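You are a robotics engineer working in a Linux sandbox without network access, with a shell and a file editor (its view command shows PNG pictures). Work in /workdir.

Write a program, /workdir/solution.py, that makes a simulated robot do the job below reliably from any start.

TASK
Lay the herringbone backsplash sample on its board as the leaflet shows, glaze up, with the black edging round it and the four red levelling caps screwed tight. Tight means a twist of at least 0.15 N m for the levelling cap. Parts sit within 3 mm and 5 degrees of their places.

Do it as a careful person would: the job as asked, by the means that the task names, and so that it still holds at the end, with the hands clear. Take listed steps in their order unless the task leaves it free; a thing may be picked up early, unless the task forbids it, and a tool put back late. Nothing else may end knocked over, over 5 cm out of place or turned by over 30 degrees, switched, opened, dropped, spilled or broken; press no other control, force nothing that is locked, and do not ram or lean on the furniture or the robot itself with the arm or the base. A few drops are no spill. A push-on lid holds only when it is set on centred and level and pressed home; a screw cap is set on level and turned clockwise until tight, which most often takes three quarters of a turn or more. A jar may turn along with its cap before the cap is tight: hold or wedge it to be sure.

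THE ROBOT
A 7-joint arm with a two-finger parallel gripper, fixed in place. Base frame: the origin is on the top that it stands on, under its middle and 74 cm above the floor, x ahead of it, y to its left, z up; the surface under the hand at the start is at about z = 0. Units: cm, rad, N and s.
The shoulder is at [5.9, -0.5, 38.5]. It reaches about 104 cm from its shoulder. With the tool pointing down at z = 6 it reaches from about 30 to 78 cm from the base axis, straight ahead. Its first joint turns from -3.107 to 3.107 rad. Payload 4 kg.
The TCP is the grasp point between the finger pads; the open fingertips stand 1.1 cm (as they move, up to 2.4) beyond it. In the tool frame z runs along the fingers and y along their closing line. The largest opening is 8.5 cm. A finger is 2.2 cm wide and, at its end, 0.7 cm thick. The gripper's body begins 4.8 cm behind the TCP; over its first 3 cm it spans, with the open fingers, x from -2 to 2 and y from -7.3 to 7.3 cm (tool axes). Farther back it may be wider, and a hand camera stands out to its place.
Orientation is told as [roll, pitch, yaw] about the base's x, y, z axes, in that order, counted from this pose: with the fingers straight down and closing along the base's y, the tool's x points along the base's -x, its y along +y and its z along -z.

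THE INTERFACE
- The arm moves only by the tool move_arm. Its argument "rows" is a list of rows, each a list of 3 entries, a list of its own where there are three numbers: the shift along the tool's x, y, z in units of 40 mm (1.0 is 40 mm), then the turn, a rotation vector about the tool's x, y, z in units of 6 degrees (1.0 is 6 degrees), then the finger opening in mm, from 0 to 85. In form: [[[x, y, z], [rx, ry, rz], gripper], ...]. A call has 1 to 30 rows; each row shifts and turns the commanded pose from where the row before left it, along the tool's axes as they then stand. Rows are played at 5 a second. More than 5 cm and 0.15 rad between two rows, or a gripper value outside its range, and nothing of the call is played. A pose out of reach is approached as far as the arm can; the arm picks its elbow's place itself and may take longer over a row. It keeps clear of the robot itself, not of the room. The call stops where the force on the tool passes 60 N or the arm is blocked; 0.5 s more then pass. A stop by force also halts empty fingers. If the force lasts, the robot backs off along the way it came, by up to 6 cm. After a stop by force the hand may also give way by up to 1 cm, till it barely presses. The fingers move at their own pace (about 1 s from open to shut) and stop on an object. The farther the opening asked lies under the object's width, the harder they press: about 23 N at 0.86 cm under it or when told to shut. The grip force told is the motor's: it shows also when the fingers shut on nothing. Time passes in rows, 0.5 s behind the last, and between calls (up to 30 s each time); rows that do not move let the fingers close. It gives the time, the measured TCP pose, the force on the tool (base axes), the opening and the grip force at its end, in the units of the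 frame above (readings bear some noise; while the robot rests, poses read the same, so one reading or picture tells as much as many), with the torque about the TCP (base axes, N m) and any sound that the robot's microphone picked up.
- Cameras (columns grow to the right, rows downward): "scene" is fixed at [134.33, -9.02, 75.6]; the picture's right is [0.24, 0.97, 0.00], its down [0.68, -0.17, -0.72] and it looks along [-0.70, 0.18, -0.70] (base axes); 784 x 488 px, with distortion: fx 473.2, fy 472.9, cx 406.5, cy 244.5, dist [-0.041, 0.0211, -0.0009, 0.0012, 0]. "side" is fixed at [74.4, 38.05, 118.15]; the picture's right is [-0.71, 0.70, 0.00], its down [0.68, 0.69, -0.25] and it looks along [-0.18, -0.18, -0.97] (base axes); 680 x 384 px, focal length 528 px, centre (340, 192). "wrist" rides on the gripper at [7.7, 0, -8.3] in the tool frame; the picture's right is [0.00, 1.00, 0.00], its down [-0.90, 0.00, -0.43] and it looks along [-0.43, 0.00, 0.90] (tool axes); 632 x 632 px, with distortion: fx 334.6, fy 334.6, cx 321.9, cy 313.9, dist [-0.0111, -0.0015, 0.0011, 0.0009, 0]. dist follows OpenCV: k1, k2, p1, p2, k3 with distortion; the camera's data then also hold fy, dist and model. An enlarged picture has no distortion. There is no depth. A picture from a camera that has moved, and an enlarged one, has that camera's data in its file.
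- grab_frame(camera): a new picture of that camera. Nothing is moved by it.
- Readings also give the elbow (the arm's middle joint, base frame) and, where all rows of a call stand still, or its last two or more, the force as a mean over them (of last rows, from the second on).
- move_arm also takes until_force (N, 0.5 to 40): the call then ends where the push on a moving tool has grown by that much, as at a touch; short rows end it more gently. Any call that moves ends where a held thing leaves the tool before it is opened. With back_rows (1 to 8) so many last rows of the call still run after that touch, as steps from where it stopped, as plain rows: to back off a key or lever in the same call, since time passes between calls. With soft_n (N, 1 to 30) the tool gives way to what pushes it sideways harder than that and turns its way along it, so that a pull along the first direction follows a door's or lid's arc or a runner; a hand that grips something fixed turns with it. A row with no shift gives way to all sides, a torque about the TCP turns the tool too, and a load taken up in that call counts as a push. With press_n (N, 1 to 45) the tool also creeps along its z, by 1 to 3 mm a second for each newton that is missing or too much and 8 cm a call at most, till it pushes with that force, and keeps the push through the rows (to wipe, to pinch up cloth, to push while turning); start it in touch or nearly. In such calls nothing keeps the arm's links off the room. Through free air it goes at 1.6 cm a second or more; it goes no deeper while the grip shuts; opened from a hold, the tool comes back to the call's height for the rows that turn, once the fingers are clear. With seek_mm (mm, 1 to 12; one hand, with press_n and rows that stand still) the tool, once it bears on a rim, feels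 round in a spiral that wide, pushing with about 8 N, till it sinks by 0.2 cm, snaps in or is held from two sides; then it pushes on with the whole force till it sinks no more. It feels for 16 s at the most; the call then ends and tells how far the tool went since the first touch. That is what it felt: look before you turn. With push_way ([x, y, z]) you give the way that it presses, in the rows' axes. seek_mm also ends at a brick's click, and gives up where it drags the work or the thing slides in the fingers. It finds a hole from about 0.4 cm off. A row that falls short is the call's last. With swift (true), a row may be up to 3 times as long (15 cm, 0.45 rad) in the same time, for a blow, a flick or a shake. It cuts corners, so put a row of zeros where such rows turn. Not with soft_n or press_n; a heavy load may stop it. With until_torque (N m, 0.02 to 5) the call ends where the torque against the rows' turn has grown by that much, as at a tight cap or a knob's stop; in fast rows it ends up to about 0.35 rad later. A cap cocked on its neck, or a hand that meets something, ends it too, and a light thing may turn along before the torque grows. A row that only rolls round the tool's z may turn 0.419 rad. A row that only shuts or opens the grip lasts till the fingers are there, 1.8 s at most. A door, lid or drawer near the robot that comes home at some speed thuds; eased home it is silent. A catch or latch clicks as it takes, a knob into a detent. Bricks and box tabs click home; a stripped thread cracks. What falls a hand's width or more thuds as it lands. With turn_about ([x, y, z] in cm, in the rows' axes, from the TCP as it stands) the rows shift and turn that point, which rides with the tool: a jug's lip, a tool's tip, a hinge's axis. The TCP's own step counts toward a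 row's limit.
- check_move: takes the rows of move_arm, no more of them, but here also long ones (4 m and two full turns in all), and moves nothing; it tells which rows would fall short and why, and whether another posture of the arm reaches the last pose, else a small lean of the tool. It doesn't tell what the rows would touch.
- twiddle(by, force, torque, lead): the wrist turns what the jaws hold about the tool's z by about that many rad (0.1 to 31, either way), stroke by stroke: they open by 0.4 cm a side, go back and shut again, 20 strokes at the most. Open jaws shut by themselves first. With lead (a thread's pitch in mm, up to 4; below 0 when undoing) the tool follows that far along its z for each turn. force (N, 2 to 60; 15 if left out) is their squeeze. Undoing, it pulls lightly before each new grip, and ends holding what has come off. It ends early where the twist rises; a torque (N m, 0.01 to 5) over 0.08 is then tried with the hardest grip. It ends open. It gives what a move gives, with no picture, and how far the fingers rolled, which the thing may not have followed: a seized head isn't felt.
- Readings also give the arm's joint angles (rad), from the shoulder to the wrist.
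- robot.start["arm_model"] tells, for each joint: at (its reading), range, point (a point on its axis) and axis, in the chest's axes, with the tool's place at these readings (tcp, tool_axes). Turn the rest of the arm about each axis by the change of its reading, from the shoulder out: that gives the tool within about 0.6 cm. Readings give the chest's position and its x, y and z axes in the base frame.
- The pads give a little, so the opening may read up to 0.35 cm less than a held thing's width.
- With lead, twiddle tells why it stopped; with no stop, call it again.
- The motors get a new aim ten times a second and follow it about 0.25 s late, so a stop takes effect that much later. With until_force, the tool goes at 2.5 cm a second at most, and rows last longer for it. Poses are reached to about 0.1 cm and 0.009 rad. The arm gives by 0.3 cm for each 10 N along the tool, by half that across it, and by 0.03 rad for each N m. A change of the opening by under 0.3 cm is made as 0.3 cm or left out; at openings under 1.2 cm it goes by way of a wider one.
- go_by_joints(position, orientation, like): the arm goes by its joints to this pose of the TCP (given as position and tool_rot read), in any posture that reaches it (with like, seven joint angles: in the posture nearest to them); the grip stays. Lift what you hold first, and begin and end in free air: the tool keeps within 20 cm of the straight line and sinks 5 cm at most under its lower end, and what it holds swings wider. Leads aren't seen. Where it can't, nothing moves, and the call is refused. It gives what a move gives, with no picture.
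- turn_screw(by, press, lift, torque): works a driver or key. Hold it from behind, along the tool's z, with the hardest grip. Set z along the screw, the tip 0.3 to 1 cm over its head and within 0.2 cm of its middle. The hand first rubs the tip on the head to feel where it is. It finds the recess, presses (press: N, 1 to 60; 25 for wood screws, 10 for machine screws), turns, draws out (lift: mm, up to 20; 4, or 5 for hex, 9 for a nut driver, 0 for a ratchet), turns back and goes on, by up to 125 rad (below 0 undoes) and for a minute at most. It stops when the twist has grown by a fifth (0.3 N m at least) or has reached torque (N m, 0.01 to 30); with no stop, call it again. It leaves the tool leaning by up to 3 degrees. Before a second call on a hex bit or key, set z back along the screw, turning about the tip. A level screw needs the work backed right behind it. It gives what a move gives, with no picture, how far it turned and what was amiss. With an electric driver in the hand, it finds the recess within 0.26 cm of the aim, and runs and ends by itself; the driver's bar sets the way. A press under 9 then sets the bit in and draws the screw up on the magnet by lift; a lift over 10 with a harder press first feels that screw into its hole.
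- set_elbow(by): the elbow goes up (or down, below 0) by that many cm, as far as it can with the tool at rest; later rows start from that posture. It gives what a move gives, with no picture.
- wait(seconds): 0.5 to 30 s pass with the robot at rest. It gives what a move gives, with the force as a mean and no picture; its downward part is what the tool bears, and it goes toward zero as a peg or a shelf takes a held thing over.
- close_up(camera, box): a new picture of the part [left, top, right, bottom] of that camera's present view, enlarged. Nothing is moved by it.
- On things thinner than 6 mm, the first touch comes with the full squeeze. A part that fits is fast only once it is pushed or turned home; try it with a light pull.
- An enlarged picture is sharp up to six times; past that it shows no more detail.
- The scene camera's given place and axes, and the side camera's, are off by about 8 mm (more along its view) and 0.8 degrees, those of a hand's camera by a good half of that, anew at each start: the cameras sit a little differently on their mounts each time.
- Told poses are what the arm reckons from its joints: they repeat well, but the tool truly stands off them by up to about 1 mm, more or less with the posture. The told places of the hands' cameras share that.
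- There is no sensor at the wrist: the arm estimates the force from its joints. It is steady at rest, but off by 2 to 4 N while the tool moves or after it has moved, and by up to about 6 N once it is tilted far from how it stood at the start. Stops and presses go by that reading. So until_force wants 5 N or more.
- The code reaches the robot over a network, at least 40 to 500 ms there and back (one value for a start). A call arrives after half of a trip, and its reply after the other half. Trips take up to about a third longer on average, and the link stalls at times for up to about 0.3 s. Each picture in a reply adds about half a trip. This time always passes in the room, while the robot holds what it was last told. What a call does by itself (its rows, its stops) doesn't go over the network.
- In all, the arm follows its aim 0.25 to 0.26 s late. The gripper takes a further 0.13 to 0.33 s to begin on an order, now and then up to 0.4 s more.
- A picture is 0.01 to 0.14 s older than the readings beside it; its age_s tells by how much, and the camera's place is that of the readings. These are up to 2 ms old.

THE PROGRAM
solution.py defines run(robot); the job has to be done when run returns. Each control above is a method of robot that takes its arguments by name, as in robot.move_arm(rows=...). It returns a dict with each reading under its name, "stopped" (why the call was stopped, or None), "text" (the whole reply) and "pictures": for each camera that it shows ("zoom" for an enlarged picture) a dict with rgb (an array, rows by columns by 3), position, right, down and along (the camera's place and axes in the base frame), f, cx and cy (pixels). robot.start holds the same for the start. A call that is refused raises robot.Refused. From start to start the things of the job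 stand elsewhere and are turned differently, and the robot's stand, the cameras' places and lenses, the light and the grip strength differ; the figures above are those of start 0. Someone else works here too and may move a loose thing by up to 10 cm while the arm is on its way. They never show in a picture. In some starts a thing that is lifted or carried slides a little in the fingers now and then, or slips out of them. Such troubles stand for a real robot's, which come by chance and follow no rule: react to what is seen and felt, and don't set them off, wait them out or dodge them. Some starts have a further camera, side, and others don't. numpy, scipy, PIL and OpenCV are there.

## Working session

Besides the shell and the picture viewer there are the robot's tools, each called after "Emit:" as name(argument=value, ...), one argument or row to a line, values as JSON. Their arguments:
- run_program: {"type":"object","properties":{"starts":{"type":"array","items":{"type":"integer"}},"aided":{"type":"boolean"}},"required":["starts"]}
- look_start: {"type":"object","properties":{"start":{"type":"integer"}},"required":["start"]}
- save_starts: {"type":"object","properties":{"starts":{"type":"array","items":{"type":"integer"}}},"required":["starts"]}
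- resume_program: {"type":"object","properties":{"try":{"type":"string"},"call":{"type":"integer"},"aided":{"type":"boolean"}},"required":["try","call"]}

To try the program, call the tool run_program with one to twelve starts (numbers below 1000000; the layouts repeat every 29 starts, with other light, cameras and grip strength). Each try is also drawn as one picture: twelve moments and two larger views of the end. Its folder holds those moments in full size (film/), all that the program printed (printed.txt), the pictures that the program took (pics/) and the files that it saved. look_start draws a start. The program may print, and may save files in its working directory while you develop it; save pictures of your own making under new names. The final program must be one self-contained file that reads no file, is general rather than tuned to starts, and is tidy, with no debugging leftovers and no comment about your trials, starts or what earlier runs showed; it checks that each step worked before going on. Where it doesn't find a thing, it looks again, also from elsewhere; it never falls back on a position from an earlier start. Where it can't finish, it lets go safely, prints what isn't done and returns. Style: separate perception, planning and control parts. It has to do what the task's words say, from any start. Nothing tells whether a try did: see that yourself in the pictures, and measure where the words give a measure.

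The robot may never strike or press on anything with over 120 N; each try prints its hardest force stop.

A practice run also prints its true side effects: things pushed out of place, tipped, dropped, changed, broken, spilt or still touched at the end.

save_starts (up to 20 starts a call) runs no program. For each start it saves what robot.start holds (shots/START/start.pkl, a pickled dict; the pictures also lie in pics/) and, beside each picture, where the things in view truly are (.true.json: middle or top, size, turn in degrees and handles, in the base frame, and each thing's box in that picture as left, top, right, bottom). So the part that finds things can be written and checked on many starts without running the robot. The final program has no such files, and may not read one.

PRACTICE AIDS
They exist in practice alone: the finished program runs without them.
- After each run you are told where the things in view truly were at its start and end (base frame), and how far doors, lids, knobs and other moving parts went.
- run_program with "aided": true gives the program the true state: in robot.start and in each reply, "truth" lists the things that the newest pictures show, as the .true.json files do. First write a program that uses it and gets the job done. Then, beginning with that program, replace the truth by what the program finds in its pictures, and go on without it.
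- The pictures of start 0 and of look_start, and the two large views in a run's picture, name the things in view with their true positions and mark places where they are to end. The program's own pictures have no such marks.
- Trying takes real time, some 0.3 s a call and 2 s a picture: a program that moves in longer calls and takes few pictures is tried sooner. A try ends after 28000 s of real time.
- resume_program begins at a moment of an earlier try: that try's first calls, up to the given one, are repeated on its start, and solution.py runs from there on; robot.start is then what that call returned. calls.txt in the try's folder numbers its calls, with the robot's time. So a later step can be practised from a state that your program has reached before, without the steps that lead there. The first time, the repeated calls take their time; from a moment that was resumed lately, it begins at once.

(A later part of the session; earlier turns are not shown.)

```bash
cd /workdir; sed -n 340,580p src/b_perception.py
```

```text
        ends = plan.mean(cv2.dilate(ends / (ends + 0.07), np.ones((1, 3))), 0, 4)
        sides = plan.mean(cv2.dilate(sides / (sides + 0.07), np.ones((3, 1))), 4, 0)
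        for kind, found in candidates.items():
            stretch = (kind.length - kind.width) / 2
            scores = [plan.shifted(ends, sign * kind.length / 2, 0) for sign in (-1, 1)]
            scores += [plan.shifted(sides, x, sign * kind.width / 2) for x in (-stretch, stretch) for sign in (-1, 1)]
            found += plan.peaks((np.min(scores, axis=0) + np.mean(scores, axis=0)) / 2, 0.55, angle)
    parts = []
    for size, found in candidates.items():
        for _, frame in best_apart(found, 3, 3)[:24]:
            colour = tile_colour(view, size, frame)
            if colour:
                kind = next(k for k in TILES if k.colour == colour and k.length == size.length)
                fit = fit_resting(view, kind, frame, 0.7)
                if fit.support > 0.6 and fit.sighted > 0.7:
                    parts.append(Part(kind, fit.frame, fit.support))
    return parts


def is_edging(view, kind, frame, astray=False):
    """Whether a bar shows at the frame that is darker than its sides, is not brown, and ends where it should.

    One that has gone astray need not lie on the bare table, and one of its ends may be hidden.
    """
    def patch(along, across):
        colours, seen = view.sample(frame(box_corners(along, across, (0.8,))).reshape(len(along), -1, 3))
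        return np.where(seen, np.log(colours.max(axis=2) + 12), np.nan), colours

    half, width = kind.length / 2, np.linspace(-0.6, 0.6, 7)
    along = np.linspace(0.8 - half, half - 0.8, 16)
    across, colours = patch(along, width)
    core, shade = across.min(axis=1), np.median(shades(colours), axis=(0, 1))
    sides = [patch(along, sign * np.linspace(1.2, 2.4, 5)) for sign in (-1, 1)]
    contrast = np.minimum(*(light.max(axis=1) for light, _ in sides)) - core
    ends = [patch(sign * (half + np.array([0.8, 1.4, 2.0])), width)[0].min(axis=1).max() for sign in (-1, 1)]
    if np.isnan(contrast).mean() > 0.4 or np.isnan(ends).sum() > astray:
        return False
    left, right = (np.median(shades(colours[np.arange(len(along)), np.nan_to_num(light).argmax(axis=1)]), axis=0)
                   for light, colours in sides)
    contrast = np.nanpercentile(contrast, 10)
    bare = is_grey(left) and is_grey(right) and np.abs(left - right)[1:].max() < 0.12
    return (contrast > 0.45 and np.nanmin(ends) - np.nanmedian(core) > 0.65 * contrast
            and shade[2] < min(left[2], right[2]) + 0.2 and (bare or astray))


def find_edgings(view, **region):
    """Edgings that lie at z = 0, found as dark lines of the right length. A region is given for one gone astray."""
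    plan = Plan(view, 0.8, 3, **region)
    light = np.ascontiguousarray(plan.shades[..., 0], np.float32)
    usual = cv2.morphologyEx(cv2.morphologyEx(light, cv2.MORPH_CLOSE, plan.disc(5)), cv2.MORPH_OPEN, plan.disc(9))
    dark = (np.clip((usual - light - 0.25) / 0.4, 0, 1) * plan.seen).astype(np.float32)
    bare = ((1 - dark) * (plan.seen | bool(region))).astype(np.float32)
    candidates = {LONG_EDGING: [], SHORT_EDGING: []}
    for angle in np.radians(np.arange(0, 180, 2)):
        turned, free = plan.turned(dark, angle), plan.mean(plan.turned(bare, angle), 0.9, 0.9)
        line = plan.mean(cv2.dilate(turned, np.ones((3, 1))), 3, 0)
        for kind, found in candidates.items():
            half = kind.length / 2
            weakest = np.min([plan.shifted(line, x, 0) for x in np.linspace(1.7 - half, half - 1.7, 7)], axis=0)
            ends = np.minimum(plan.shifted(free, half + 1.5, 0), plan.shifted(free, -half - 1.5, 0))
            found += plan.peaks(np.minimum(weakest, ends) * (0.5 + plan.mean(turned, kind.length, 1.4) / 2),
                                0.45, angle)
    parts = []
    for kind, found in candidates.items():
        for _, frame in best_apart(found, kind.length, 3.6)[:8]:
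            fit = fit_part(view, kind, frame, (1.6, 0.9, 0, 0, 0, 0.04))
            if fit.support > 0.55 and fit.sighted > 0.7 and is_edging(view, kind, fit.frame, astray=bool(region)):
                parts.append(Part(kind, fit.frame, fit.support))
    return parts


def find_caps(view, **region):
    """Caps, found as red patches of the right size; the score tells how well they match an upright one."""
    plan = Plan(view, 1.3, 4, **region)
    red = is_red(plan.shades) & plan.seen
    count, _, stats, middles = cv2.connectedComponentsWithStats(red.astype(np.uint8))
    parts = []
    for (_, _, width, height, area), middle in zip(stats[1:count], middles[1:count]):
        if 5.5 < area / plan.scale ** 2 < 26 and max(width, height) < 8 * plan.scale:
            fit = fit_resting(view, CAP, Frame.level(*plan.point(*middle)[:2]), 0.9)
            fit = fit_resting(view, CAP, fit.frame, 0.2)
            if fit.sighted > 0.7 and fit.support > 0.2:
                parts.append(Part(CAP, fit.frame, fit.support))
    return parts


FINDERS = {"tile": find_tiles, "edging": find_edgings, "cap": find_caps}


def overlaps(one, other):
    margin = 0.8 if one.kind.shape == other.kind.shape == "edging" else 0.0
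    return min(part_distance(one, other.frame.origin), part_distance(other, one.frame.origin)) < margin


def find_parts(views, board, shapes=FINDERS):
    """The parts that lie on the table round the board."""
    sightings = [part for shape in shapes for view in views for part in FINDERS[shape](view)]
    return merge_sightings([part for part in sightings if 0.5 < board_distance(board, part.frame.origin) < 65])


def merge_sightings(sightings):
    """One part for each group of sightings at the same spot; those seen often and well score highest."""
    groups = []
    for part in sorted(sightings, key=lambda p: -p.score - 0.01 * p.kind.length):
        group = next((g for g in groups if g[0].kind.shape == part.kind.shape and overlaps(g[0], part)), None)
        if group is None:
            groups.append([part])
        else:
            group.append(part)
    parts = []
    for group in groups:
        sizes = [[p for p in group if p.kind.length == length] for length in {p.kind.length for p in group}]
        alike = max(sizes, key=lambda same: sum(p.score for p in same) * same[0].kind.length)
        kind = next((p.kind for p in alike if p.kind.colour == "green"), alike[0].kind)
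        parts.append(Part(kind, alike[0].frame, sum(p.score for p in alike)))
    return parts


def fit_in_space(views, kind, frame):
    """Fits all six freedoms of a tile or an edging in each view, then finds the pose that suits them all."""
    tilt, corners, drawn = min(0.15, 1.5 / kind.length), part_corners(kind)[1::2], []
    roll = 0.15 if kind.shape == "tile" else 0.0
    for view in views:
        frame = fit_part(view, kind, frame, (0.4, 0.4, 0.8, roll, tilt, 0.03), (0, 1, 2)).frame
        drawn.append(view.project(frame(corners))[0])

    def misses(change):
        pixels = [view.project(frame.nudged(change)(corners))[0] for view in views]
        return np.append(np.subtract(pixels, drawn), change[3] / (roll + 1e-3))

    return frame.nudged(least_squares(misses, np.zeros(6), loss="soft_l1").x)


def find_stray(views, kind, near, known, board):
    """The frame of a part that may lean or lie on other things, within some 12 cm of a point; or None.

    The finder is run on planes at several heights and leans, and what it finds is tried in all views.
    """
    if kind is CAP:
        return find_stray_cap(views, near, known, board)

    def is_known(view, frame):
        seen = Part(kind, frame)
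        return any(looks_same(view, seen, other) or runs_along(seen, other) for other in known)

    leans = [np.zeros(3)] + [0.22 * direction(way) for way in np.arange(6) * np.pi / 3 if kind.shape == "tile"]
    best, least = None, 0.5
    for view, height, lean in itertools.product(views, (0.0, 1.1, 2.3), leans):
        plane, seen_from_plane = Frame.level(*near[:2], height).nudged([0, 0, 0, *lean]), copy.copy(view)
        seen_from_plane.camera = plane.inverse() * view.camera
        for part in FINDERS[kind.shape](seen_from_plane, centre=(0, 0), radius=13 + kind.length / 2):
            frame = plane * part.frame
            if part.kind.length != kind.length or is_known(view, frame):
                continue
            if is_propped(kind, frame, known, board):
                frame = fit_in_space([view, *views], kind, frame)
            elif height or lean.any():
                continue
            if heights(kind, frame).min() < -0.6 or is_known(view, frame):
                continue
            colours = [tile_colour(other, kind, frame) for other in views]
            if kind.shape == "tile" and ("green" in colours) != (kind.colour == "green"):
                continue
            score = np.mean([fit_resting(other, kind, frame, 0.1).support for other in views])
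            score -= 0.01 * np.linalg.norm((frame.origin - near)[:2])
            if score > least:
                best, least = frame, score
    return best


def is_propped(kind, frame, known, board):
    """Whether a part reaches over the board or over a known part, so that it need not lie flat on the table."""
    shares = np.linspace(-0.5, 0.5, 15)
    under = frame(box_corners(shares * kind.length, shares * kind.width, (0,)))
    gap = np.min([board_distance(board, under)] + [part_distance(part, under) for part in known])
    return gap < (-0.2 if kind.shape == "edging" else 0.3)


def looks_same(view, one, other):
    """Whether a part would be covered, in a view, by another of its size or by a longer edging."""
    spare = (other.kind.length - one.kind.length) / 2
    if spare < 0 or (spare and not one.kind.shape == other.kind.shape == "edging"):
        return False
    along = np.clip(other.frame.local(one.frame.origin)[0], -spare, spare)
    pixels, depths = view.project([one.frame(UP * one.kind.height), other.frame([along, 0, other.kind.height])])
    shift = np.linalg.norm(pixels[0] - pixels[1]) * depths[0] / view.focal[0]
    return shift < 0.8 and np.abs(wrap(one.frame.angle - other.frame.angle + one.kind.turns)).min() < 0.1


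def runs_along(one, other):
    """Whether an edging lies on the line of another, seen from above, so that it may be just a stretch of that."""
    along, across, _ = other.frame.local(one.frame.origin)
    return (one.kind.shape == other.kind.shape == "edging" and abs(along) < other.kind.length / 2
            and abs(across) < 1.0 and abs(np.sin(one.frame.angle - other.frame.angle)) < 0.1)


def settled(kind, frame):
    """A stray's frame without the lean and the height above the table that are too small to be real."""
    if frame.lean > (0.2 if kind is CAP else 0.35 / kind.length):
        return frame
    x, y, z = frame(UP * kind.height / 2) - UP * kind.height / 2
    return Frame.level(x, y, z if z > 0.5 else 0.0, frame.angle)


def find_stray_cap(views, near, known, board):
    """A cap in any attitude, by matching its silhouette with the red in the views. Its frame's y is level."""
    solids, patches = cap_solids(), []
    for view in views:
        view = view.without(*(part.frame(solid * 1.1) for part in known if part.kind is CAP for solid in solids))
        count, labels, stats, middles = cv2.connectedComponentsWithStats(
            (is_red(shades(view.rgb)) & (view.open > 0)).astype(np.uint8))
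        pixel, depth = view.project(near)
        scale = view.focal[0] / depth
        gaps = [np.linalg.norm(middles[i] - pixel) / scale if i and 3 < stats[i, cv2.CC_STAT_AREA] / scale ** 2 < 22
                else np.inf for i in range(count)]
        if min(gaps) > 16:
            return None
        middle = middles[np.argmin(gaps)]
        corner = np.maximum(middle - 4 * scale, 0).astype(int)
        crop = np.s_[corner[1]:corner[1] + int(8 * scale), corner[0]:corner[0] + int(8 * scale)]
        patches.append((view, middle, corner, labels[crop] == np.argmin(gaps), view.open[crop] > 0))

    def frame_of(values):
        x, y, z, way, lean = values
        return Frame.level(x, y, z, way).nudged([0, 0, 0, 0, lean, 0]).nudged([0, 0, -1.3, 0, 0, 0])

    def mismatch(values):
        placed = [frame_of(values)(solid) for solid in solids]
        lowest = np.vstack(placed)[:, 2].min()
        total = 0.05 * abs(lowest - (np.clip(lowest, BED, STUD_TOP) if on_board else 0))
        for view, _, corner, red, seen in patches:
            drawn = np.zeros(red.shape, np.uint8)
            for solid in placed:
                pixels = np.clip(view.project(solid)[0] - corner, -999, 999) * 16
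                cv2.fillConvexPoly(drawn, cv2.convexHull(pixels.astype(np.int32)), 1, shift=4)
            total += ((drawn != red) & seen).sum() / red.sum() / len(patches)
        return total

    centre = least_squares(lambda point: np.ravel([view.project(point)[0] - middle for view, middle, *_ in patches]),
                           near).x
    on_board = board_distance(board, centre) < 0.5
```

```bash
cd /workdir; cat src/e_job.py
```

```text
# ======================================================================================================
# The job
# ======================================================================================================

SURVEY_HEIGHT = 42.0
SURVEY = ((-65, 38, 0.2), (-40, 50, 0.5), (-20, 38, 0.2), (0, 50, 0.5), (15, 38, 0.2), (35, 50, 0.5),
          (50, 38, 0.2), (65, 50, 0.5), (75, 38, 0.2))  # azimuth in degrees, radius, pitch
OVERVIEW_DISTANCE = 30.0
CALIBRATION_VIEWS = ((19, -1.3, 0), (22, 0, -10), (22, 0, 10), (24, 1.3, 0))  # distance, turn, place along the board
ATTEMPTS = 24  # for one place; a look and a move count one each
NUDGES = 6  # rounds for one edging
# How far below and above its height the top of a seated part may be felt. An edging on its side is 0.1 lower.
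SEATED = {"tile": (-0.3, 0.18), "edging": (-0.09, 0.08), "cap": (-0.3, 0.18)}


class Job:
    """Does the leaflet's steps: for each part it looks, plans, acts and checks."""

    def __init__(self, robot):
        self.arm, self.linkage = Arm(robot), Linkage(robot.start)
        self.scene = self.planner = None
        self.sweep_shifts = itertools.cycle((0, 8, 16))  # degrees, so that each sweep looks from elsewhere
        self.load = None  # the kind of the part in the hand, and its frame in the tool's
        self.rim_error = None  # from the board's frame to the one that its rim gives in the overview
        self.touch_errors = [0.0]  # how much too high the arm reckoned the top of each seated tile

    # ---------------------------------------------------------------------------------- getting about

    def lift(self):
        """Goes straight up till the fingers, and what they hold, are above all parts."""
        arm = self.arm
        lowest = min(lowest_finger(arm.aim, 0), lowest_finger(arm.aim, arm.width))
        if self.load:
            kind, frame = self.load
            lowest = heights(kind, arm.aim * frame).min()
        missing = self.scene.travel_height() - lowest
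        if missing > 0.3:
            arm.move(raised(arm.aim, missing), stride=1.2)

    def travel(self, goal, opening=None):
        self.lift()
        if opening is not None:
            self.arm.set_fingers(opening)
        way = self.planner.route(self.arm.aim, goal, self.arm.width, self.load)
        if way is None:
            raise Hindered("no free way was found")
        self.arm.move(*way, stride=3.0 if self.load else 4.5)

    def high_pose(self, azimuth, radius, pitch):
        """A pose above all things, with the hand leaning outward."""
        point = self.linkage.shoulder * [1, 1, 0] + radius * direction(azimuth) + SURVEY_HEIGHT * UP
        return hand_pose(point, azimuth, pitch)

    def straighten(self):
        """Goes up, and there takes the usual posture by the joints."""
        x, y, _, heading, pitch, _ = coordinates(self.arm.aim)
        azimuth = np.arctan2(y, x)
        pose = self.high_pose(np.clip(azimuth, -1.2, 1.2), 50, 0.5)
        with suppress(Hindered):
            self.travel(hand_pose(pose.origin, heading - azimuth + np.clip(azimuth, -1.2, 1.2), min(pitch, 0.5)))
        if self.arm.aim.origin[2] < SURVEY_HEIGHT - 8:
            self.arm.move(raised(self.arm.aim, SURVEY_HEIGHT - 8 - self.arm.aim.origin[2]))
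        self.arm.swing(pose, self.linkage.posture(pose))

    def look(self):
        return self.arm.look().without(stand_corners(self.scene.leaflet))

    def look_at(self, point, distance, near):
        pose = self.planner.viewpoint(point, distance, near, self.arm.mount)
        if pose is None:
            raise Hindered("no viewpoint was found")
        if self.arm.is_contorted and not self.load:
            self.straighten()
        self.travel(pose)
        self.arm.raise_elbow()
        if self.load:
            return self.without_load(self.look())
        self.arm.set_fingers(WIDEST)
        return self.look()

    def look_at_part(self, part, near, stretch=1.0):
        return self.look_at(part.frame(UP * part.kind.height), stretch * max(20, 1.2 * part.kind.length), near)

    def look_at_board(self, distance=OVERVIEW_DISTANCE, turn=0.0, along=0.0):
        middle = self.scene.board([*RIM_MIDDLE, 0])
        near = hand_pose(middle, np.arctan2(middle[1], middle[0]) + turn)
        return self.look_at(middle + along * self.scene.board.axes[:, 0], distance, near)

    def without_load(self, view):
        kind, frame = self.load
        return view.without((view.tool * frame)(part_corners(kind, 0.5)))

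    # ---------------------------------------------------------------------------------- finding things

    def sweep(self, shift):
        """Wrist views from high up, near and far in turn, all round the arm's front."""
        arm, views = self.arm, []
        poses = [self.high_pose(np.radians(degrees - shift), radius, pitch) for degrees, radius, pitch in SURVEY]
        if self.scene is None:
            arm.move(raised(arm.aim, SURVEY_HEIGHT - arm.aim.origin[2]))
        for pose in poses[::-1] if arm.aim.origin[1] > 0 else poses:
            try:
                if self.scene:
                    self.travel(pose)
                    arm.set_fingers(WIDEST)
                else:
                    arm.swing(pose, self.linkage.posture(pose))
            except Hindered:
                continue
            views.append(arm.look())
        return views

    def survey(self):
        """Finds the board and the leaflet, calibrates the wrist camera on the board, and finds the parts."""
        views = []
        for _ in range(3):
            views += self.sweep(next(self.sweep_shifts))
            room = self.arm.look_from_room()
            board = find_board(views) or find_board([room])
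            leaflet = board and find_leaflet([*views, room], board)
            if leaflet:
                break
        else:
            raise Hindered("the board and its leaflet were not found")
        self.scene = Scene(board, leaflet)
        self.planner = Planner(self.linkage, self.scene)
        self.calibrate(views)
        self.scene.leaflet = find_leaflet(views, self.scene.board) or leaflet
        self.take_stock(views)

    def calibrate(self, far_views):
        """The far views help the first try alone, since the board may have been shifted after them."""
        arm, scene = self.arm, self.scene
        for more, earlier in ((0, far_views), (3, []), (6, [])):
            views = [self.look_at_board(distance + more, turn, along) for distance, turn, along in CALIBRATION_VIEWS]
            overview = self.look_at_board()
            scene.board = find_board([overview]) or scene.board
            error, board, agreeing = calibrate([*views, overview, *earlier], scene.board)
            for view in (overview, *far_views):
                view.camera = view.told.nudged(error)
            if agreeing >= 60 and board_is_at(overview, board):
                arm.camera_error, scene.board = error, board
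                self.rim_error = board.inverse() * fit_board(overview, board, 0.2).frame
                return
        raise Hindered("the spacers on the board could not be made out")

    def take_stock(self, views):
        scene = self.scene
        views = [view.without(stand_corners(scene.leaflet)) for view in views]
        strays = [replace(part, failures=0) for part in scene.loose if part.astray]
        found = [part for part in find_parts(views, scene.board)
                 if not any(stray.kind is part.kind and overlaps(stray, part) for stray in strays)]
        found = strays + sorted(found, key=lambda part: -part.score)
        scene.loose = [part for index, part in enumerate(found)
                       if sum(other.kind is part.kind for other in found[:index]) < scene.wanted(part.kind)
                       or part.score > 1.7]
        scene.table = Table(views, scene.board, scene.leaflet, scene.loose)

    def search(self, kind, *spots):
        """Looks over the whole table anew; if a part still lacks, it may lie at one of the spots or on the board."""
        scene = self.scene
        self.take_stock(self.sweep(next(self.sweep_shifts)))
        for spot in (*spots, *scene.board([(-8, 1, BED), (8, 1, BED)])):
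            if scene.lacks(kind):
                scene.loose.append(Part(kind, Frame.level(*spot), astray=True))
                self.trace(scene.loose[-1], self.arm.aim)

    def follow_board(self):
        """Measures the board anew, as it may have been shifted. Gives the view of it."""
        scene = self.scene
        for stretch in (1.0, 1.6, 1.0, 2.0, 1.0):
            view = self.look_at_board(stretch * OVERVIEW_DISTANCE)
            fit = fit_board(view, scene.board, 0.5)
            if fit.support > 0.7 and stretch == 1:
                scene.move_board(fit_board(view, fit.frame, 0.2).frame * self.rim_error.inverse())
                return view
            scene.move_board(find_board([view], scene.board) or scene.board)
        raise Hindered("the board was lost from sight")

    def measure(self, part, near):
        """Measures a loose part from close by, and its neighbours. Tells whether it was found."""
        part.score, (_, _, _, heading, pitch, _) = 0.0, coordinates(near)
        for stretch, turn in ((1.0, 0), (1.2, 1.0), (1.8, -0.5)):
            self.update(self.look_at_part(part, hand_pose(near.origin, heading + turn, pitch), stretch))
            if part.score or part not in self.scene.loose:
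                return part in self.scene.loose
        self.scene.loose.remove(part)
        return False

    def update(self, view):
        """Brings the parts on the table in line with a view."""
        scene = self.scene
        for part in [part for part in scene.loose if not part.astray]:
            fit = fit_resting(view, part.kind, part.frame, 1.0)
            fit = fit_resting(view, part.kind, fit.frame, 0.2)
            if (fit.sighted > 0.75 and fit.support > 0.55
                    and (part.kind.shape != "edging" or is_edging(view, part.kind, fit.frame))):
                part.frame, part.score = fit.frame, fit.support
                if part.kind.colour == "white" and tile_colour(view, part.kind, part.frame) == "green":
                    part.kind = GREEN if part.kind is WHITE else GREEN_HALF
            elif fit.sighted > 0.9:
                part.score = 0.0
        shapes = {place.kind.shape for place in PLACES if scene.lacks(place.kind)}
        for part in find_parts([view], scene.board, sorted(shapes)):
            there = [known for known in scene.loose if overlaps(part, known)]
            if not any(known.score for known in there):
                scene.loose = [known for known in scene.loose if known not in there] + [part]

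    def trace(self, part, near):
        """Looks from two sides for a part that has gone astray. Tells whether it was found."""
        scene, heading = self.scene, coordinates(near)[3]
        known = [other for other in (*scene.loose, *scene.laid.values()) if other is not part]
        for stretch, turns in ((1.2, (0, 1.2)), (1.6, (-1.2, 0.6))):
            views = [self.look_at_part(part, hand_pose(near.origin, heading + turn), stretch) for turn in turns]
            frame = find_stray(views, part.kind, part.frame.origin, known, scene.board)
            if frame:
                part.frame = settled(part.kind, frame)
                slot = scene.slot_under(part)
                if slot:
                    part.frame = place_frame(scene.board, slot)
                on_table = part.frame.origin[2] == 0
                if part.kind.shape == "edging":
                    part.roll = self.measure_roll(part) if on_table else None
                if on_table and not part.is_toppled:
                    part.astray = False
                    self.update(views[-1])
                return part in scene.loose
        scene.loose.remove(part)
        return False

    def measure_roll(self, edging):
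        """Looks along an edging at each of its ends."""
        views, half = [], edging.kind.length / 2
        for sign, turn in ((-1, 0), (1, np.pi)):
            inward = edging.frame([sign * (half - 9), 0, 0])
            self.look_at(inward, 19, hand_pose(inward, edging.frame.angle + turn))
            views.append(self.arm.look_closely(edging.frame([sign * half, 0, 1])))
        return edging_roll(views, edging)

    # ------------------------------------------------------------------------------------ moving parts

    def slide(self, move):
        """Drags a tile over the table with the fingertips on its glaze."""
        arm, first = self.arm, move.track[0]
        self.travel(raised(first, self.scene.travel_height() - move.part.kind.height), move.opening)
        if not arm.feel(raised(first, -1.5)) or abs(arm.pose.origin[2] - first.origin[2]) > 0.6:
            raise Hindered("the fingers did not come down on the tile")
        sag = arm.aim.origin[2] - first.origin[2]
        move.part.frame = move.goal
        arm.drag(*(raised(pose, sag) for pose in move.track[1:]))

    def pick(self, move):
        arm, part, pose = self.arm, move.part, move.first_pose
        self.travel(self.scene.above(pose, part), move.opening)
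        arm.feel(raised(pose, -0.4 if self.scene.slot_under(part) else 0))  # in a slot, as deep as the rim allows
        if arm.pose.origin[2] > pose.origin[2] + 0.2:
            raise Hindered("the fingers met something beside the part")
        along, _, deeper = pose.local(arm.aim.origin)
        if self.scene.is_on_stud(part):
            arm.unscrew(part)
        else:
            arm.grip(part)
        rolled = feels_rolled(part, move.hold, arm.width)
        if rolled or not arm.holds(part):
            part.astray |= rolled
            arm.set_fingers(move.opening)
            raise Hindered("the part did not lie between the fingers as it should")
        self.scene.loose.remove(part)
        self.load = part.kind, squared(move.hold).nudged([along, 0, deeper, 0, 0, 0]).inverse()

    def carry(self, move):
        """Takes a part to its goal. If that fails, the part is put back, or noted where it fell."""
        self.pick(move)
        try:
            self.hover(move)
            self.set_down(move)
        except TROUBLES:
            self.put_back(move.part)
            raise
        part = Part(move.part.kind, move.goal, astray=move.part.astray and not move.place)
        if move.place:
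            self.check(part, move.place)
        else:
            self.scene.loose.append(part)

    def over_goal(self, move, underside):
        """The tool's pose with the held part's underside that high over its goal, and a little off the studs."""
        pose = move.goal * self.load[1].inverse()
        dodge = self.scene.board.axes @ away_from_studs(move.place) if move.place else np.zeros(3)
        rise = underside - heights(move.part.kind, move.goal).min()
        return Frame(pose.axes, pose.origin + 0.3 * dodge + rise * UP)

    def hover(self, move):
        """Brings the part over its goal, and sees how it lies in the hand and whether the board is still there."""
        scene, kind = self.scene, move.part.kind
        for looked_for_board in (False, True):
            self.travel(self.over_goal(move, scene.travel_height()))
            if not self.arm.holds(move.part):
                raise Hindered("the part slipped out")
            if not move.place:
                return
            view = self.look()
            if kind.shape != "edging":
                self.load = kind, view.tool.inverse() * fit_held(view, kind, view.tool * self.load[1])
            if looked_for_board or board_is_at(self.without_load(view), scene.board):
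                return
            goal_on_board = scene.board.inverse() * move.goal
            self.follow_board()
            move.goal = scene.board * goal_on_board

    def set_down(self, move):
        arm, kind = self.arm, move.part.kind
        pose = release_pose(move, self.load[1].inverse())
        arm.move(self.over_goal(move, self.scene.travel_height() - 0.3))
        if not move.place:
            arm.feel(raised(pose, 0.5), raised(pose, -0.25 if is_askew(move.hold) else 0.05), stride=0.35)
        elif kind is CAP:
            arm.feel(pose, stride=0.25)
            if arm.holds(move.part) and arm.pose.origin[2] > pose.origin[2] + 1.1:
                arm.seek()
        else:
            touched = arm.feel(self.over_goal(move, 3.5), raised(pose, 0.6), pose, stride=0.35)
            if kind.shape == "edging" and not touched:
                arm.settle(pose, self.load[1](np.outer((-0.5, 0.5), (kind.length, 0, 0))))
        if not arm.holds(move.part):
            raise Hindered("the part slipped out")
        if arm.pose.origin[2] > pose.origin[2] + (1.1 if kind is CAP else 0.7):
            raise Hindered("the part met something above its goal")
        self.load = None
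        if move.place and kind is CAP:
            if not arm.screw_tight():
                raise Hindered("the cap did not come tight")
        elif is_askew(move.hold):  # the lower finger draws back from under the edging's raised side
            arm.set_fingers(arm.width + 0.5)
            arm.move(Frame.level(*arm.aim.axes[:2, 2] * -2.5, 0.3) * arm.aim, stride=0.4)
        else:
            if move.place and kind.shape == "edging":  # the fingers keep it from rolling over as it drops
                arm.set_fingers(kind.width + 0.32)
            arm.set_fingers(move.part.grip_width + (1.4 if kind is CAP else 0.8))

    def put_back(self, part):
        """Sets a held part down where it came from, or else right here; it has to be looked for afterward."""
        arm = self.arm
        frame = self.load[1] if self.load else part.frame
        if self.load and arm.holds(part):
            pose = part.frame * frame.inverse()
            with suppress(Hindered):
                self.travel(self.scene.above(pose, part))
            arm.feel(raised(arm.aim, pose.origin[2] - arm.aim.origin[2]))
        x, y, _ = (arm.pose * frame).origin if self.load else arm.pose.origin
        self.load = None
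        self.scene.loose.append(Part(part.kind, Frame.level(x, y, BED), astray=True))
        arm.set_fingers(max(arm.width, part.grip_width) + 0.8)

    # ---------------------------------------------------------------------------------------- checking

    def touch(self, part, place, along=0.0):
        """Sets the fingertips on a part. Gives how far its top stands above where it should be."""
        arm, opening = self.arm, 2.4 if part.kind.shape == "tile" else 0.0
        top = place_frame(self.scene.board, place).origin[2] + part.kind.height
        point = part.frame([along * part.kind.length, 0, 0]) * [1, 1, 0] + top * UP
        pose = self.planner.touching(point, part.frame.angle, opening, arm.aim)
        if pose is None:
            raise Hindered("the part could not be touched")
        for _ in range(2):  # the force reading is rough, so a touch that comes early is tried again
            self.travel(raised(pose, max(self.scene.travel_height(), top + 1.5) - top))
            arm.set_fingers(opening)
            arm.feel(raised(pose, 1.0), raised(pose, -0.7), stride=0.3)
            rise = arm.pose.origin[2] - pose.origin[2] - np.median(self.touch_errors)
            if rise < SEATED[part.kind.shape][1]:
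                break
        return rise

    def check(self, part, place):
        """Feels whether a part sits in its place. An edging that rests on the rim or tilts is nudged into its slot."""
        scene, shape, high = self.scene, part.kind.shape, None
        (lowest, highest), spots = SEATED[shape], (-0.33, 0.33) if shape == "edging" else (0.0,)
        scene.laid[place] = part
        try:
            for nudges_left in range(NUDGES, -1, -1):
                rises = [self.touch(part, place, along) for along in spots]
                if lowest < np.mean(rises) and max(rises) < highest:
                    if shape == "tile":
                        self.touch_errors.append(rises[0] + np.median(self.touch_errors))
                    return
                if shape != "edging" or np.mean(rises) <= lowest or max(rises) > 1.8 or not nudges_left:
                    raise Hindered("the part does not sit in its place")
                high = spots[np.argmax([rise - 0.1 * (spot == high) for spot, rise in zip(spots, rises)])]
                steps = edging_nudges(-np.sign(high) * part.frame.axes[:, 0], towards(scene.board, part.frame))
                self.nudge(part, place, steps, high)
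        except Hindered:
            scene.loose.append(replace(scene.laid.pop(place), astray=True, failures=min(part.failures + 1, 3)))
            raise

    def nudge(self, part, place, steps, along=0.0):
        """Presses on a part and drags it step by step till it sinks into its place."""
        arm, rise = self.arm, self.touch(part, place, along)
        seated = arm.pose.origin[2] - rise + SEATED[part.kind.shape][1]
        for step in steps:
            if arm.pose.origin[2] < seated:
                break
            arm.drag(step * arm.aim)
        self.follow_board()

    def inspect(self):
        """Looks over the laid parts; one that is in doubt is looked at closely, and taken up again if it is amiss."""
        scene, view = self.scene, self.follow_board()
        clamped = any(place.kind is CAP for place in scene.laid)
        for place, part in list(scene.laid.items()):
            if clamped and part.kind.shape == "tile":
                continue
            if not is_in_place(view, part) and not is_in_place(self.look_at_part(part, self.arm.aim), part):
                with suppress(Hindered):
                    self.check(part, place)

    # --------------------------------------------------------------------------------------- the steps

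    def act(self, move):
        if move.track:
            self.slide(move)
        elif move.hold is None:
            if move.nudges:
                self.nudge(move.part, move.place, move.nudges)
            self.scene.loose.remove(move.part)
            frame = place_frame(self.scene.board, move.place)
            self.check(Part(move.part.kind, frame, failures=move.part.failures), move.place)
        else:
            self.carry(move)

    def attempt(self, move):
        """Acts, and keeps count of failures: a part that resists twice may not lie as it seems to."""
        try:
            self.act(move)
            move.part.failures = 0
        except Hindered:
            move.part.failures += 1
            move.part.astray |= move.part.failures > 1
            raise

    def lay(self, place):
        """Brings a part to the place. Each part is measured right before it is moved."""
        scene, measured, trouble = self.scene, [], "too many attempts were needed"
        for _ in range(ATTEMPTS):
            try:
                stray = next((part for part in scene.loose if part.astray and part not in measured), None)
                move = None if stray else self.planner.next_move(place)
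                if stray:
                    if self.trace(stray, self.arm.aim):
                        measured.append(stray)
                    else:
                        self.search(stray.kind, stray.frame.origin)
                elif move is None:
                    measured, trouble = [], "no part was found that could be brought there"
                    self.search(place.kind)
                elif move.part not in measured:
                    measured += [move.part] * self.measure(move.part, move.first_pose)
                else:
                    measured = []
                    self.attempt(move)
            except TROUBLES as hindrance:
                trouble = str(hindrance)
            if place in scene.laid:
                return
        raise Hindered(f"{place}: {trouble}")

    def work(self):
        """Lays the parts step by step, and looks the board over after each step and after each cap."""
        stages = [*LEAFLET_STEPS[:-1], *((place,) for place in LEAFLET_STEPS[-1])]
        for count in range(1, len(stages) + 1):
            due = list(itertools.chain(*stages[:count]))
            for _ in range(3):
                for place in due:
                    if place not in self.scene.laid:
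                        self.lay(place)
                self.inspect()
                if all(place in self.scene.laid for place in due):
                    break
            else:
                raise Hindered("the parts did not stay in their places")

    def withdraw(self):
        """Takes the open hand up and away from the work."""
        if self.scene:
            with suppress(*TROUBLES):
                self.arm.set_fingers(self.arm.width + 0.8)
                self.lift()
                self.look_at_board()

    def undone(self):
        return [place for place in PLACES if self.scene is None or place not in self.scene.laid]


def run(robot):
    job = Job(robot)
    try:
        job.survey()
        job.work()
    except TROUBLES as trouble:
        print(f"Stopped: {trouble}")
    job.withdraw()
    for place in job.undone():
        print(f"Not done: {place}")
```

```bash
cd /workdir; cat dev/t66.py dev/lib.py; cat dev/extra_drop.py; cat dev/b.sh; cat dev/build.py
```

```text
from lib import *
run='063_start3073'; V=run_views(run); b,l,parts,s=stock(run)
ims=[]
F=Frame.level(31.96,46.71,0,np.radians(45.3))
ns=[n for n in V.ns if n<32 or 290<n<296]
for n in ns:
    v=V[n].without(stand_corners(l)); found=[p for p in find_edgings(v) if np.linalg.norm(p.frame.origin[:2]-[33,48])<6]
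    if not found: continue
    print(n,[(p.kind.name,fs(p.frame),round(p.score,2)) for p in found])
    g=F(np.stack([*np.meshgrid(np.linspace(-22,22,620),np.linspace(7,-7,197)),np.full((197,620),.8)],-1))
    c,seen=v.sample(g); im=(c*(0.6+0.4*seen[...,None])).astype(np.uint8)[...,::-1].copy(); cv2.putText(im,str(n),(3,14),0,.5,(0,255,255)); ims.append(im)
while len(ims)%2: ims.append(0*ims[0])
cv2.imwrite('o.png',np.vstack([np.hstack(ims[i:i+2]) for i in range(0,len(ims),2)]))
import glob,sys,time
sys.path.insert(0,'/workdir/dev')
for _f in sorted(glob.glob('/workdir/src/*.py')): exec(compile(open(_f).read(),_f,'exec'))
import geo,truth
NAMES={'white tile':WHITE,'green tile':GREEN,'white half tile':WHITE_HALF,'green half tile':GREEN_HALF,'long black edging':LONG_EDGING,'short black edging':SHORT_EDGING}
def true_parts(s):
    out=[]
    for t in truth.things(s%29):
        if t['name'] in NAMES: out.append(Part(NAMES[t['name']],Frame.level(*t['centre'][:2],0,np.radians(t['yaw']))))
    return out
def true_board(s):
    t=[t for t in truth.things(s%29) if 'board' in t['name']][0]
    return Frame.level(*t['centre'][:2],0,np.radians(t['yaw']))*Frame.level(*-RIM_MIDDLE)
def hand_view(p,opening=8.5):
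    v=View(p)
    mount=Frame(np.column_stack([[0,1,0],[-.9029,0,-.4298],[-.4298,0,.9029]]),np.array([7.7,0,-8.35]))
    v.tool=v.told*mount.inverse()
    return v.without(*[v.tool(s) for s in hand_solids(opening)])
def fs(f): return '(%.2f %.2f %.2f | %.1f)'%(*f.origin,np.degrees(f.angle))
import pickle,re,os
def run_views(run):
    """n -> View (calibrated, hand masked) for the wrist pictures of a run"""
    d=f'/workdir/runs/{run}'; st=sorted(glob.glob(d+'/stock*.pkl')); err=pickle.load(open(st[0],'rb'))['error'] if st else np.zeros(6)
    calls=[(int(m[1]),float(m[2])) for m in re.finditer(r'#(\d+) pic wrist w([\d.]+)',open(d+'/log.txt').read())]
    files=[f for f in sorted(glob.glob(d+'/pics/*_wrist.png'),key=lambda f:int(os.path.basename(f).split('_')[0])) if not os.path.basename(f).startswith('000')]
    class Lazy(dict):
        def __missing__(self,n):
            i=[c[0] for c in calls].index(n); v=hand_view(geo.load(files[i]),calls[i][1]); v.camera=v.told.nudged(err); v.n=n; return v
    L=Lazy(); L.ns=[c[0] for c in calls]; L.widths=dict(calls); assert len(files)==len(calls),(len(files),len(calls)); return L
def stock(run):
    s=pickle.load(open(sorted(glob.glob(f'/workdir/runs/{run}/stock*.pkl'),key=lambda f:int(re.findall(r'\d+',f)[-1]))[0],'rb'))
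    K={k.name:k for k in (*TILES,LONG_EDGING,SHORT_EDGING,CAP)}
    return Frame(**s['board']),Frame(**s['leaflet']),[Part(K[n],Frame(**f)) for n,f in s['loose']],s
def draw_fit(view,kind,frame,size=300,pad=1.2):
    eye=frame.local(view.camera.origin); P=cap_outline(eye) if kind is CAP else box_outline(kind,eye)
    c=view.project(frame(part_corners(kind,pad)))[0]; lo,hi=c.min(0),c.max(0); z=size/(hi-lo).max()
    M=np.array([[z,0,-lo[0]*z],[0,z,-lo[1]*z]]); im=view.rgb*(0.6+0.4*(view.open[...,None]>0))
    im=cv2.warpAffine(im.astype(np.uint8)[...,::-1].copy(),M,(size,size),flags=cv2.INTER_CUBIC)
    for pts,_ in P:
        for u in view.project(frame(pts[[0,3,6]]))[0]: cv2.circle(im,tuple(np.rint((u-lo)*z).astype(int).tolist()),1,(255,0,255),-1)
    return im

def resumed_views(run,base):
    """n -> View for a resumed run (pictures aligned from the end)"""
    d=f'/workdir/runs/{run}'; err=stock(base)[3]['error']
    calls=[(int(m[1]),float(m[2])) for m in re.finditer(r'#(\d+) pic wrist w([\d.]+)',open(d+'/log.txt').read())]
    files=sorted(glob.glob(d+'/pics/*_wrist.png'),key=lambda f:int(os.path.basename(f).split('_')[0]))
    out={}
    for (n,w),f in zip(calls[::-1],files[::-1]):
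        v=hand_view(geo.load(f),w); v.camera=v.told.nudged(err); v.n=n; v.file=f; out[n]=v
    return out
# dev only: resume harness with staged drops
import json as _js, glob as _gl, re as _re
_S=_js.load(open('/workdir/dev/scenario.json'))
_count=[0]
_hover0=Job.hover
def _drop(self):
    arm=self.arm; o=arm.opening
    arm.set_fingers(arm.width+1.5); arm.robot.wait(seconds=0.5); 
    _say('DROP at',_f(arm.pose))
    arm.move(raised(arm.aim,2.5)); arm.set_fingers(o)
    raise Hindered('staged drop')
def _hover(self,move):
    q=_S['faults'].get(str(PLACES.index(move.place))) if move.place else None
    f=q.pop(0) if q else None
    if f:
        arm=self.arm
        if f[0]=='lift': arm.move(raised(arm.aim,f[1]),stride=1.2); _drop(self)
        if f[0]=='way':
            self.lift(); goal=self.over_goal(move,self.scene.travel_height())
            a,b=coordinates(arm.aim),coordinates(goal); c=a+f[1]*(b-a)
            self.travel(hand_pose(c[:3]+np.array(f[2] if len(f)>2 else [0,0,0]),*c[3:])); _drop(self)
        if f[0]=='in':
            r=_hover0(self,move); move.goal=Frame.level(*f[1]*towards(self.scene.board,move.goal))*move.goal; _nocage[0]=True; return r
        if f[0]=='late':
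            r=_hover0(self,move); arm.feel(raised(release_pose(move,self.load[1].inverse()),f[1])); _drop(self)
        if f[0]=='off':
            r=_hover0(self,move); move.goal=move.goal*Frame.level(*f[1]); return r
    return _hover0(self,move)
Job.hover=_hover
_nocage=[False]; _sf0=Arm.set_fingers
def _sf(self,o):
    if _nocage[0] and abs(o-1.72)<1e-6: _nocage[0]=False; return
    _sf0(self,o)
Arm.set_fingers=_sf
class _Proxy:
    def __init__(s,r,start): s._r=r; s.start=start
    def __getattr__(s,k): return getattr(s._r,k)
def run(robot):
    base='/workdir/runs/'+_S['base']
    st=_pk.load(open(sorted(_gl.glob(base+'/stock*.pkl'))[0],'rb'))
    start=dict(_pk.load(open('/workdir/shots/%d/start.pkl'%(int(_S['base'].split('start')[1])%29),'rb')))
    model={k:start[k] for k in ('arm_model','chest axes','chest position')}
    r=robot.wait(seconds=0.5); g=robot.grab_frame(camera='wrist')
    start={**r,**model,'pictures':g['pictures']}
    job=Job(_Proxy(robot,start)); job.arm.camera_error=st['error']
    board=Frame(**st['board']); job.scene=Scene(board,Frame(**st['leaflet'])); job.planner=Planner(job.linkage,job.scene)
    for p in PLACES[:_S['laid']]: job.scene.laid[p]=Part(p.kind,place_frame(board,p))
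    v=job.look_at_board(); job.rim_error=board.inverse()*fit_board(v,board,0.4).frame
    for p in PLACES[:3]: job.check(job.scene.laid[p],p)
    job.take_stock(job.sweep(0))
    if _S.get('table'):
        import types
        T=_pk.load(open('/workdir/dev/table.pkl','rb')); t=job.scene.table
        t.inset,t.from_clutter=T['inset'],T['from_clutter']; t.plan=types.SimpleNamespace(centre=T['centre'],scale=T['scale'],half=T['half'])
    for x,y,a in _S.get('strays',[]):
        job.scene.loose=[p for p in job.scene.loose if not(p.kind.shape=='edging' and np.linalg.norm(p.frame.origin[:2]-[x,y])<3)]+[Part(SHORT_EDGING,Frame.level(x,y,BED,np.radians(a)),astray=True)]
    try:
        for place in PLACES[_S['laid']:_S.get('upto',99)]:
            job.lay(place)
            if place.kind is CAP or place is PLACES[14]: job.inspect()
    except TROUBLES as trouble:
        print(f"Stopped: {trouble}")
    job.withdraw()
    for place in job.undone():
        print(f"Not done: {place}")
_mr0=Job.measure_roll
def _mr(self,e):
    r=_mr0(self,e); q=_S.get('rolls')
    if q:
        v=q.pop(0)
        if v is not None: _say('FAKED roll',str(v)); return -r if v=='flip' else v
    return r
Job.measure_roll=_mr
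if _S.get('snap'):
    _snap=[False]; _do1=Arm._do; _carry1=Job.carry
    def _do2(self,control,**k):
        r=_do1(self,control,**k)
        if _snap[0] and control=='move_arm':
            from PIL import Image
            Image.fromarray(np.asarray(self.robot.grab_frame(camera='wrist')['pictures']['wrist']['rgb'],np.uint8)).save('snap%03d.png'%_n[0])
        return r
    def _carry2(self,move):
        _snap[0]=is_askew(move.hold)
        try: return _carry1(self,move)
        finally: _snap[0]=False
    Arm._do=_do2; Job.carry=_carry2
if _S.get('attempts'): ATTEMPTS=_S['attempts']
#!/bin/bash
# condensed anomalies of all runs with a prefix
cd /workdir; python3 dev/brief.py $(cd runs; ls -d $1_*) | grep -v "cap at.*: \(M \)*L twNone tw[0-9.]* tw[A-Za-z0-9.]* tw0\.[0-9]* -\?0\.0[0-9]* *$" | sed 's/SWEEP cal \[\[.*\], (/cal(/; s/a move was stopped: stopped in row [0-9]*: the held thing left the tool; th/slip/g; s/ \[[0-9.]*s\]//g; s/SLIP#[0-9]* !#[0-9]*\[slip\] PUTBACK !#[0-9]*\[slip\]/SLIP/g' | cut -c1-${2:-300}; cat runs/$1_*/printed.txt
"""python3 dev/build.py [final] -> solution.py"""
import sys,glob
src='\n\n'.join(open(f).read().rstrip('\n')+'\n' for f in sorted(glob.glob('/workdir/src/*.py')))
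if 'final' not in sys.argv:
    import os
    src+='\n\n'+open('/workdir/dev/shim.py').read()
open('/workdir/solution.py','w').write(src)
print(len(src.splitlines()),'lines')
```

```bash
cd /workdir/dev; python3 t66.py; nproc; ls ../runs | awk -F_ '{print $1}' | sort | uniq -c | tail -40; ls ../runs/063_start3073
```

```text
15 [('long edging', '(31.96 46.71 0.00 | 45.3)', np.float64(0.8)), ('short edging', '(35.07 49.86 -0.00 | 45.4)', np.float64(1.0))]
17 [('long edging', '(32.12 46.63 0.00 | 45.1)', np.float64(0.75)), ('short edging', '(35.20 49.72 0.00 | 45.1)', np.float64(1.0))]
19 [('long edging', '(31.63 46.97 -0.00 | 45.3)', np.float64(0.75)), ('short edging', '(35.21 49.70 0.00 | 45.4)', np.float64(1.0))]
293 [('long edging', '(32.01 46.67 0.00 | 45.2)', np.float64(0.8)), ('short edging', '(35.07 49.74 0.00 | 45.3)', np.float64(1.0))]
2
      1 028
      1 029
      1 030
      1 031
      1 032
      1 033
      1 034
      5 035
      5 036
      1 037
      1 038
      1 039
      1 040
      1 041
      1 042
      1 043
      1 044
      1 045
      1 046
      1 047
      1 048
      1 049
      1 050
      1 051
      1 052
      1 053
      1 054
      6 055
      8 056
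     10 057
     10 058
     10 059
     12 060
     10 061
      1 062
     12 063
      1 064
      1 065
      1 066
      1 067
calls.txt
film
film.png
log.txt
pics
printed.txt
roll373.pkl
roll400.pkl
roll428.pkl
roll456.pkl
roll545.pkl
roll575.pkl
roll602.pkl
roll631.pkl
roll658.pkl
solution.py
stock31.pkl
stock340.pkl
texts.txt
```

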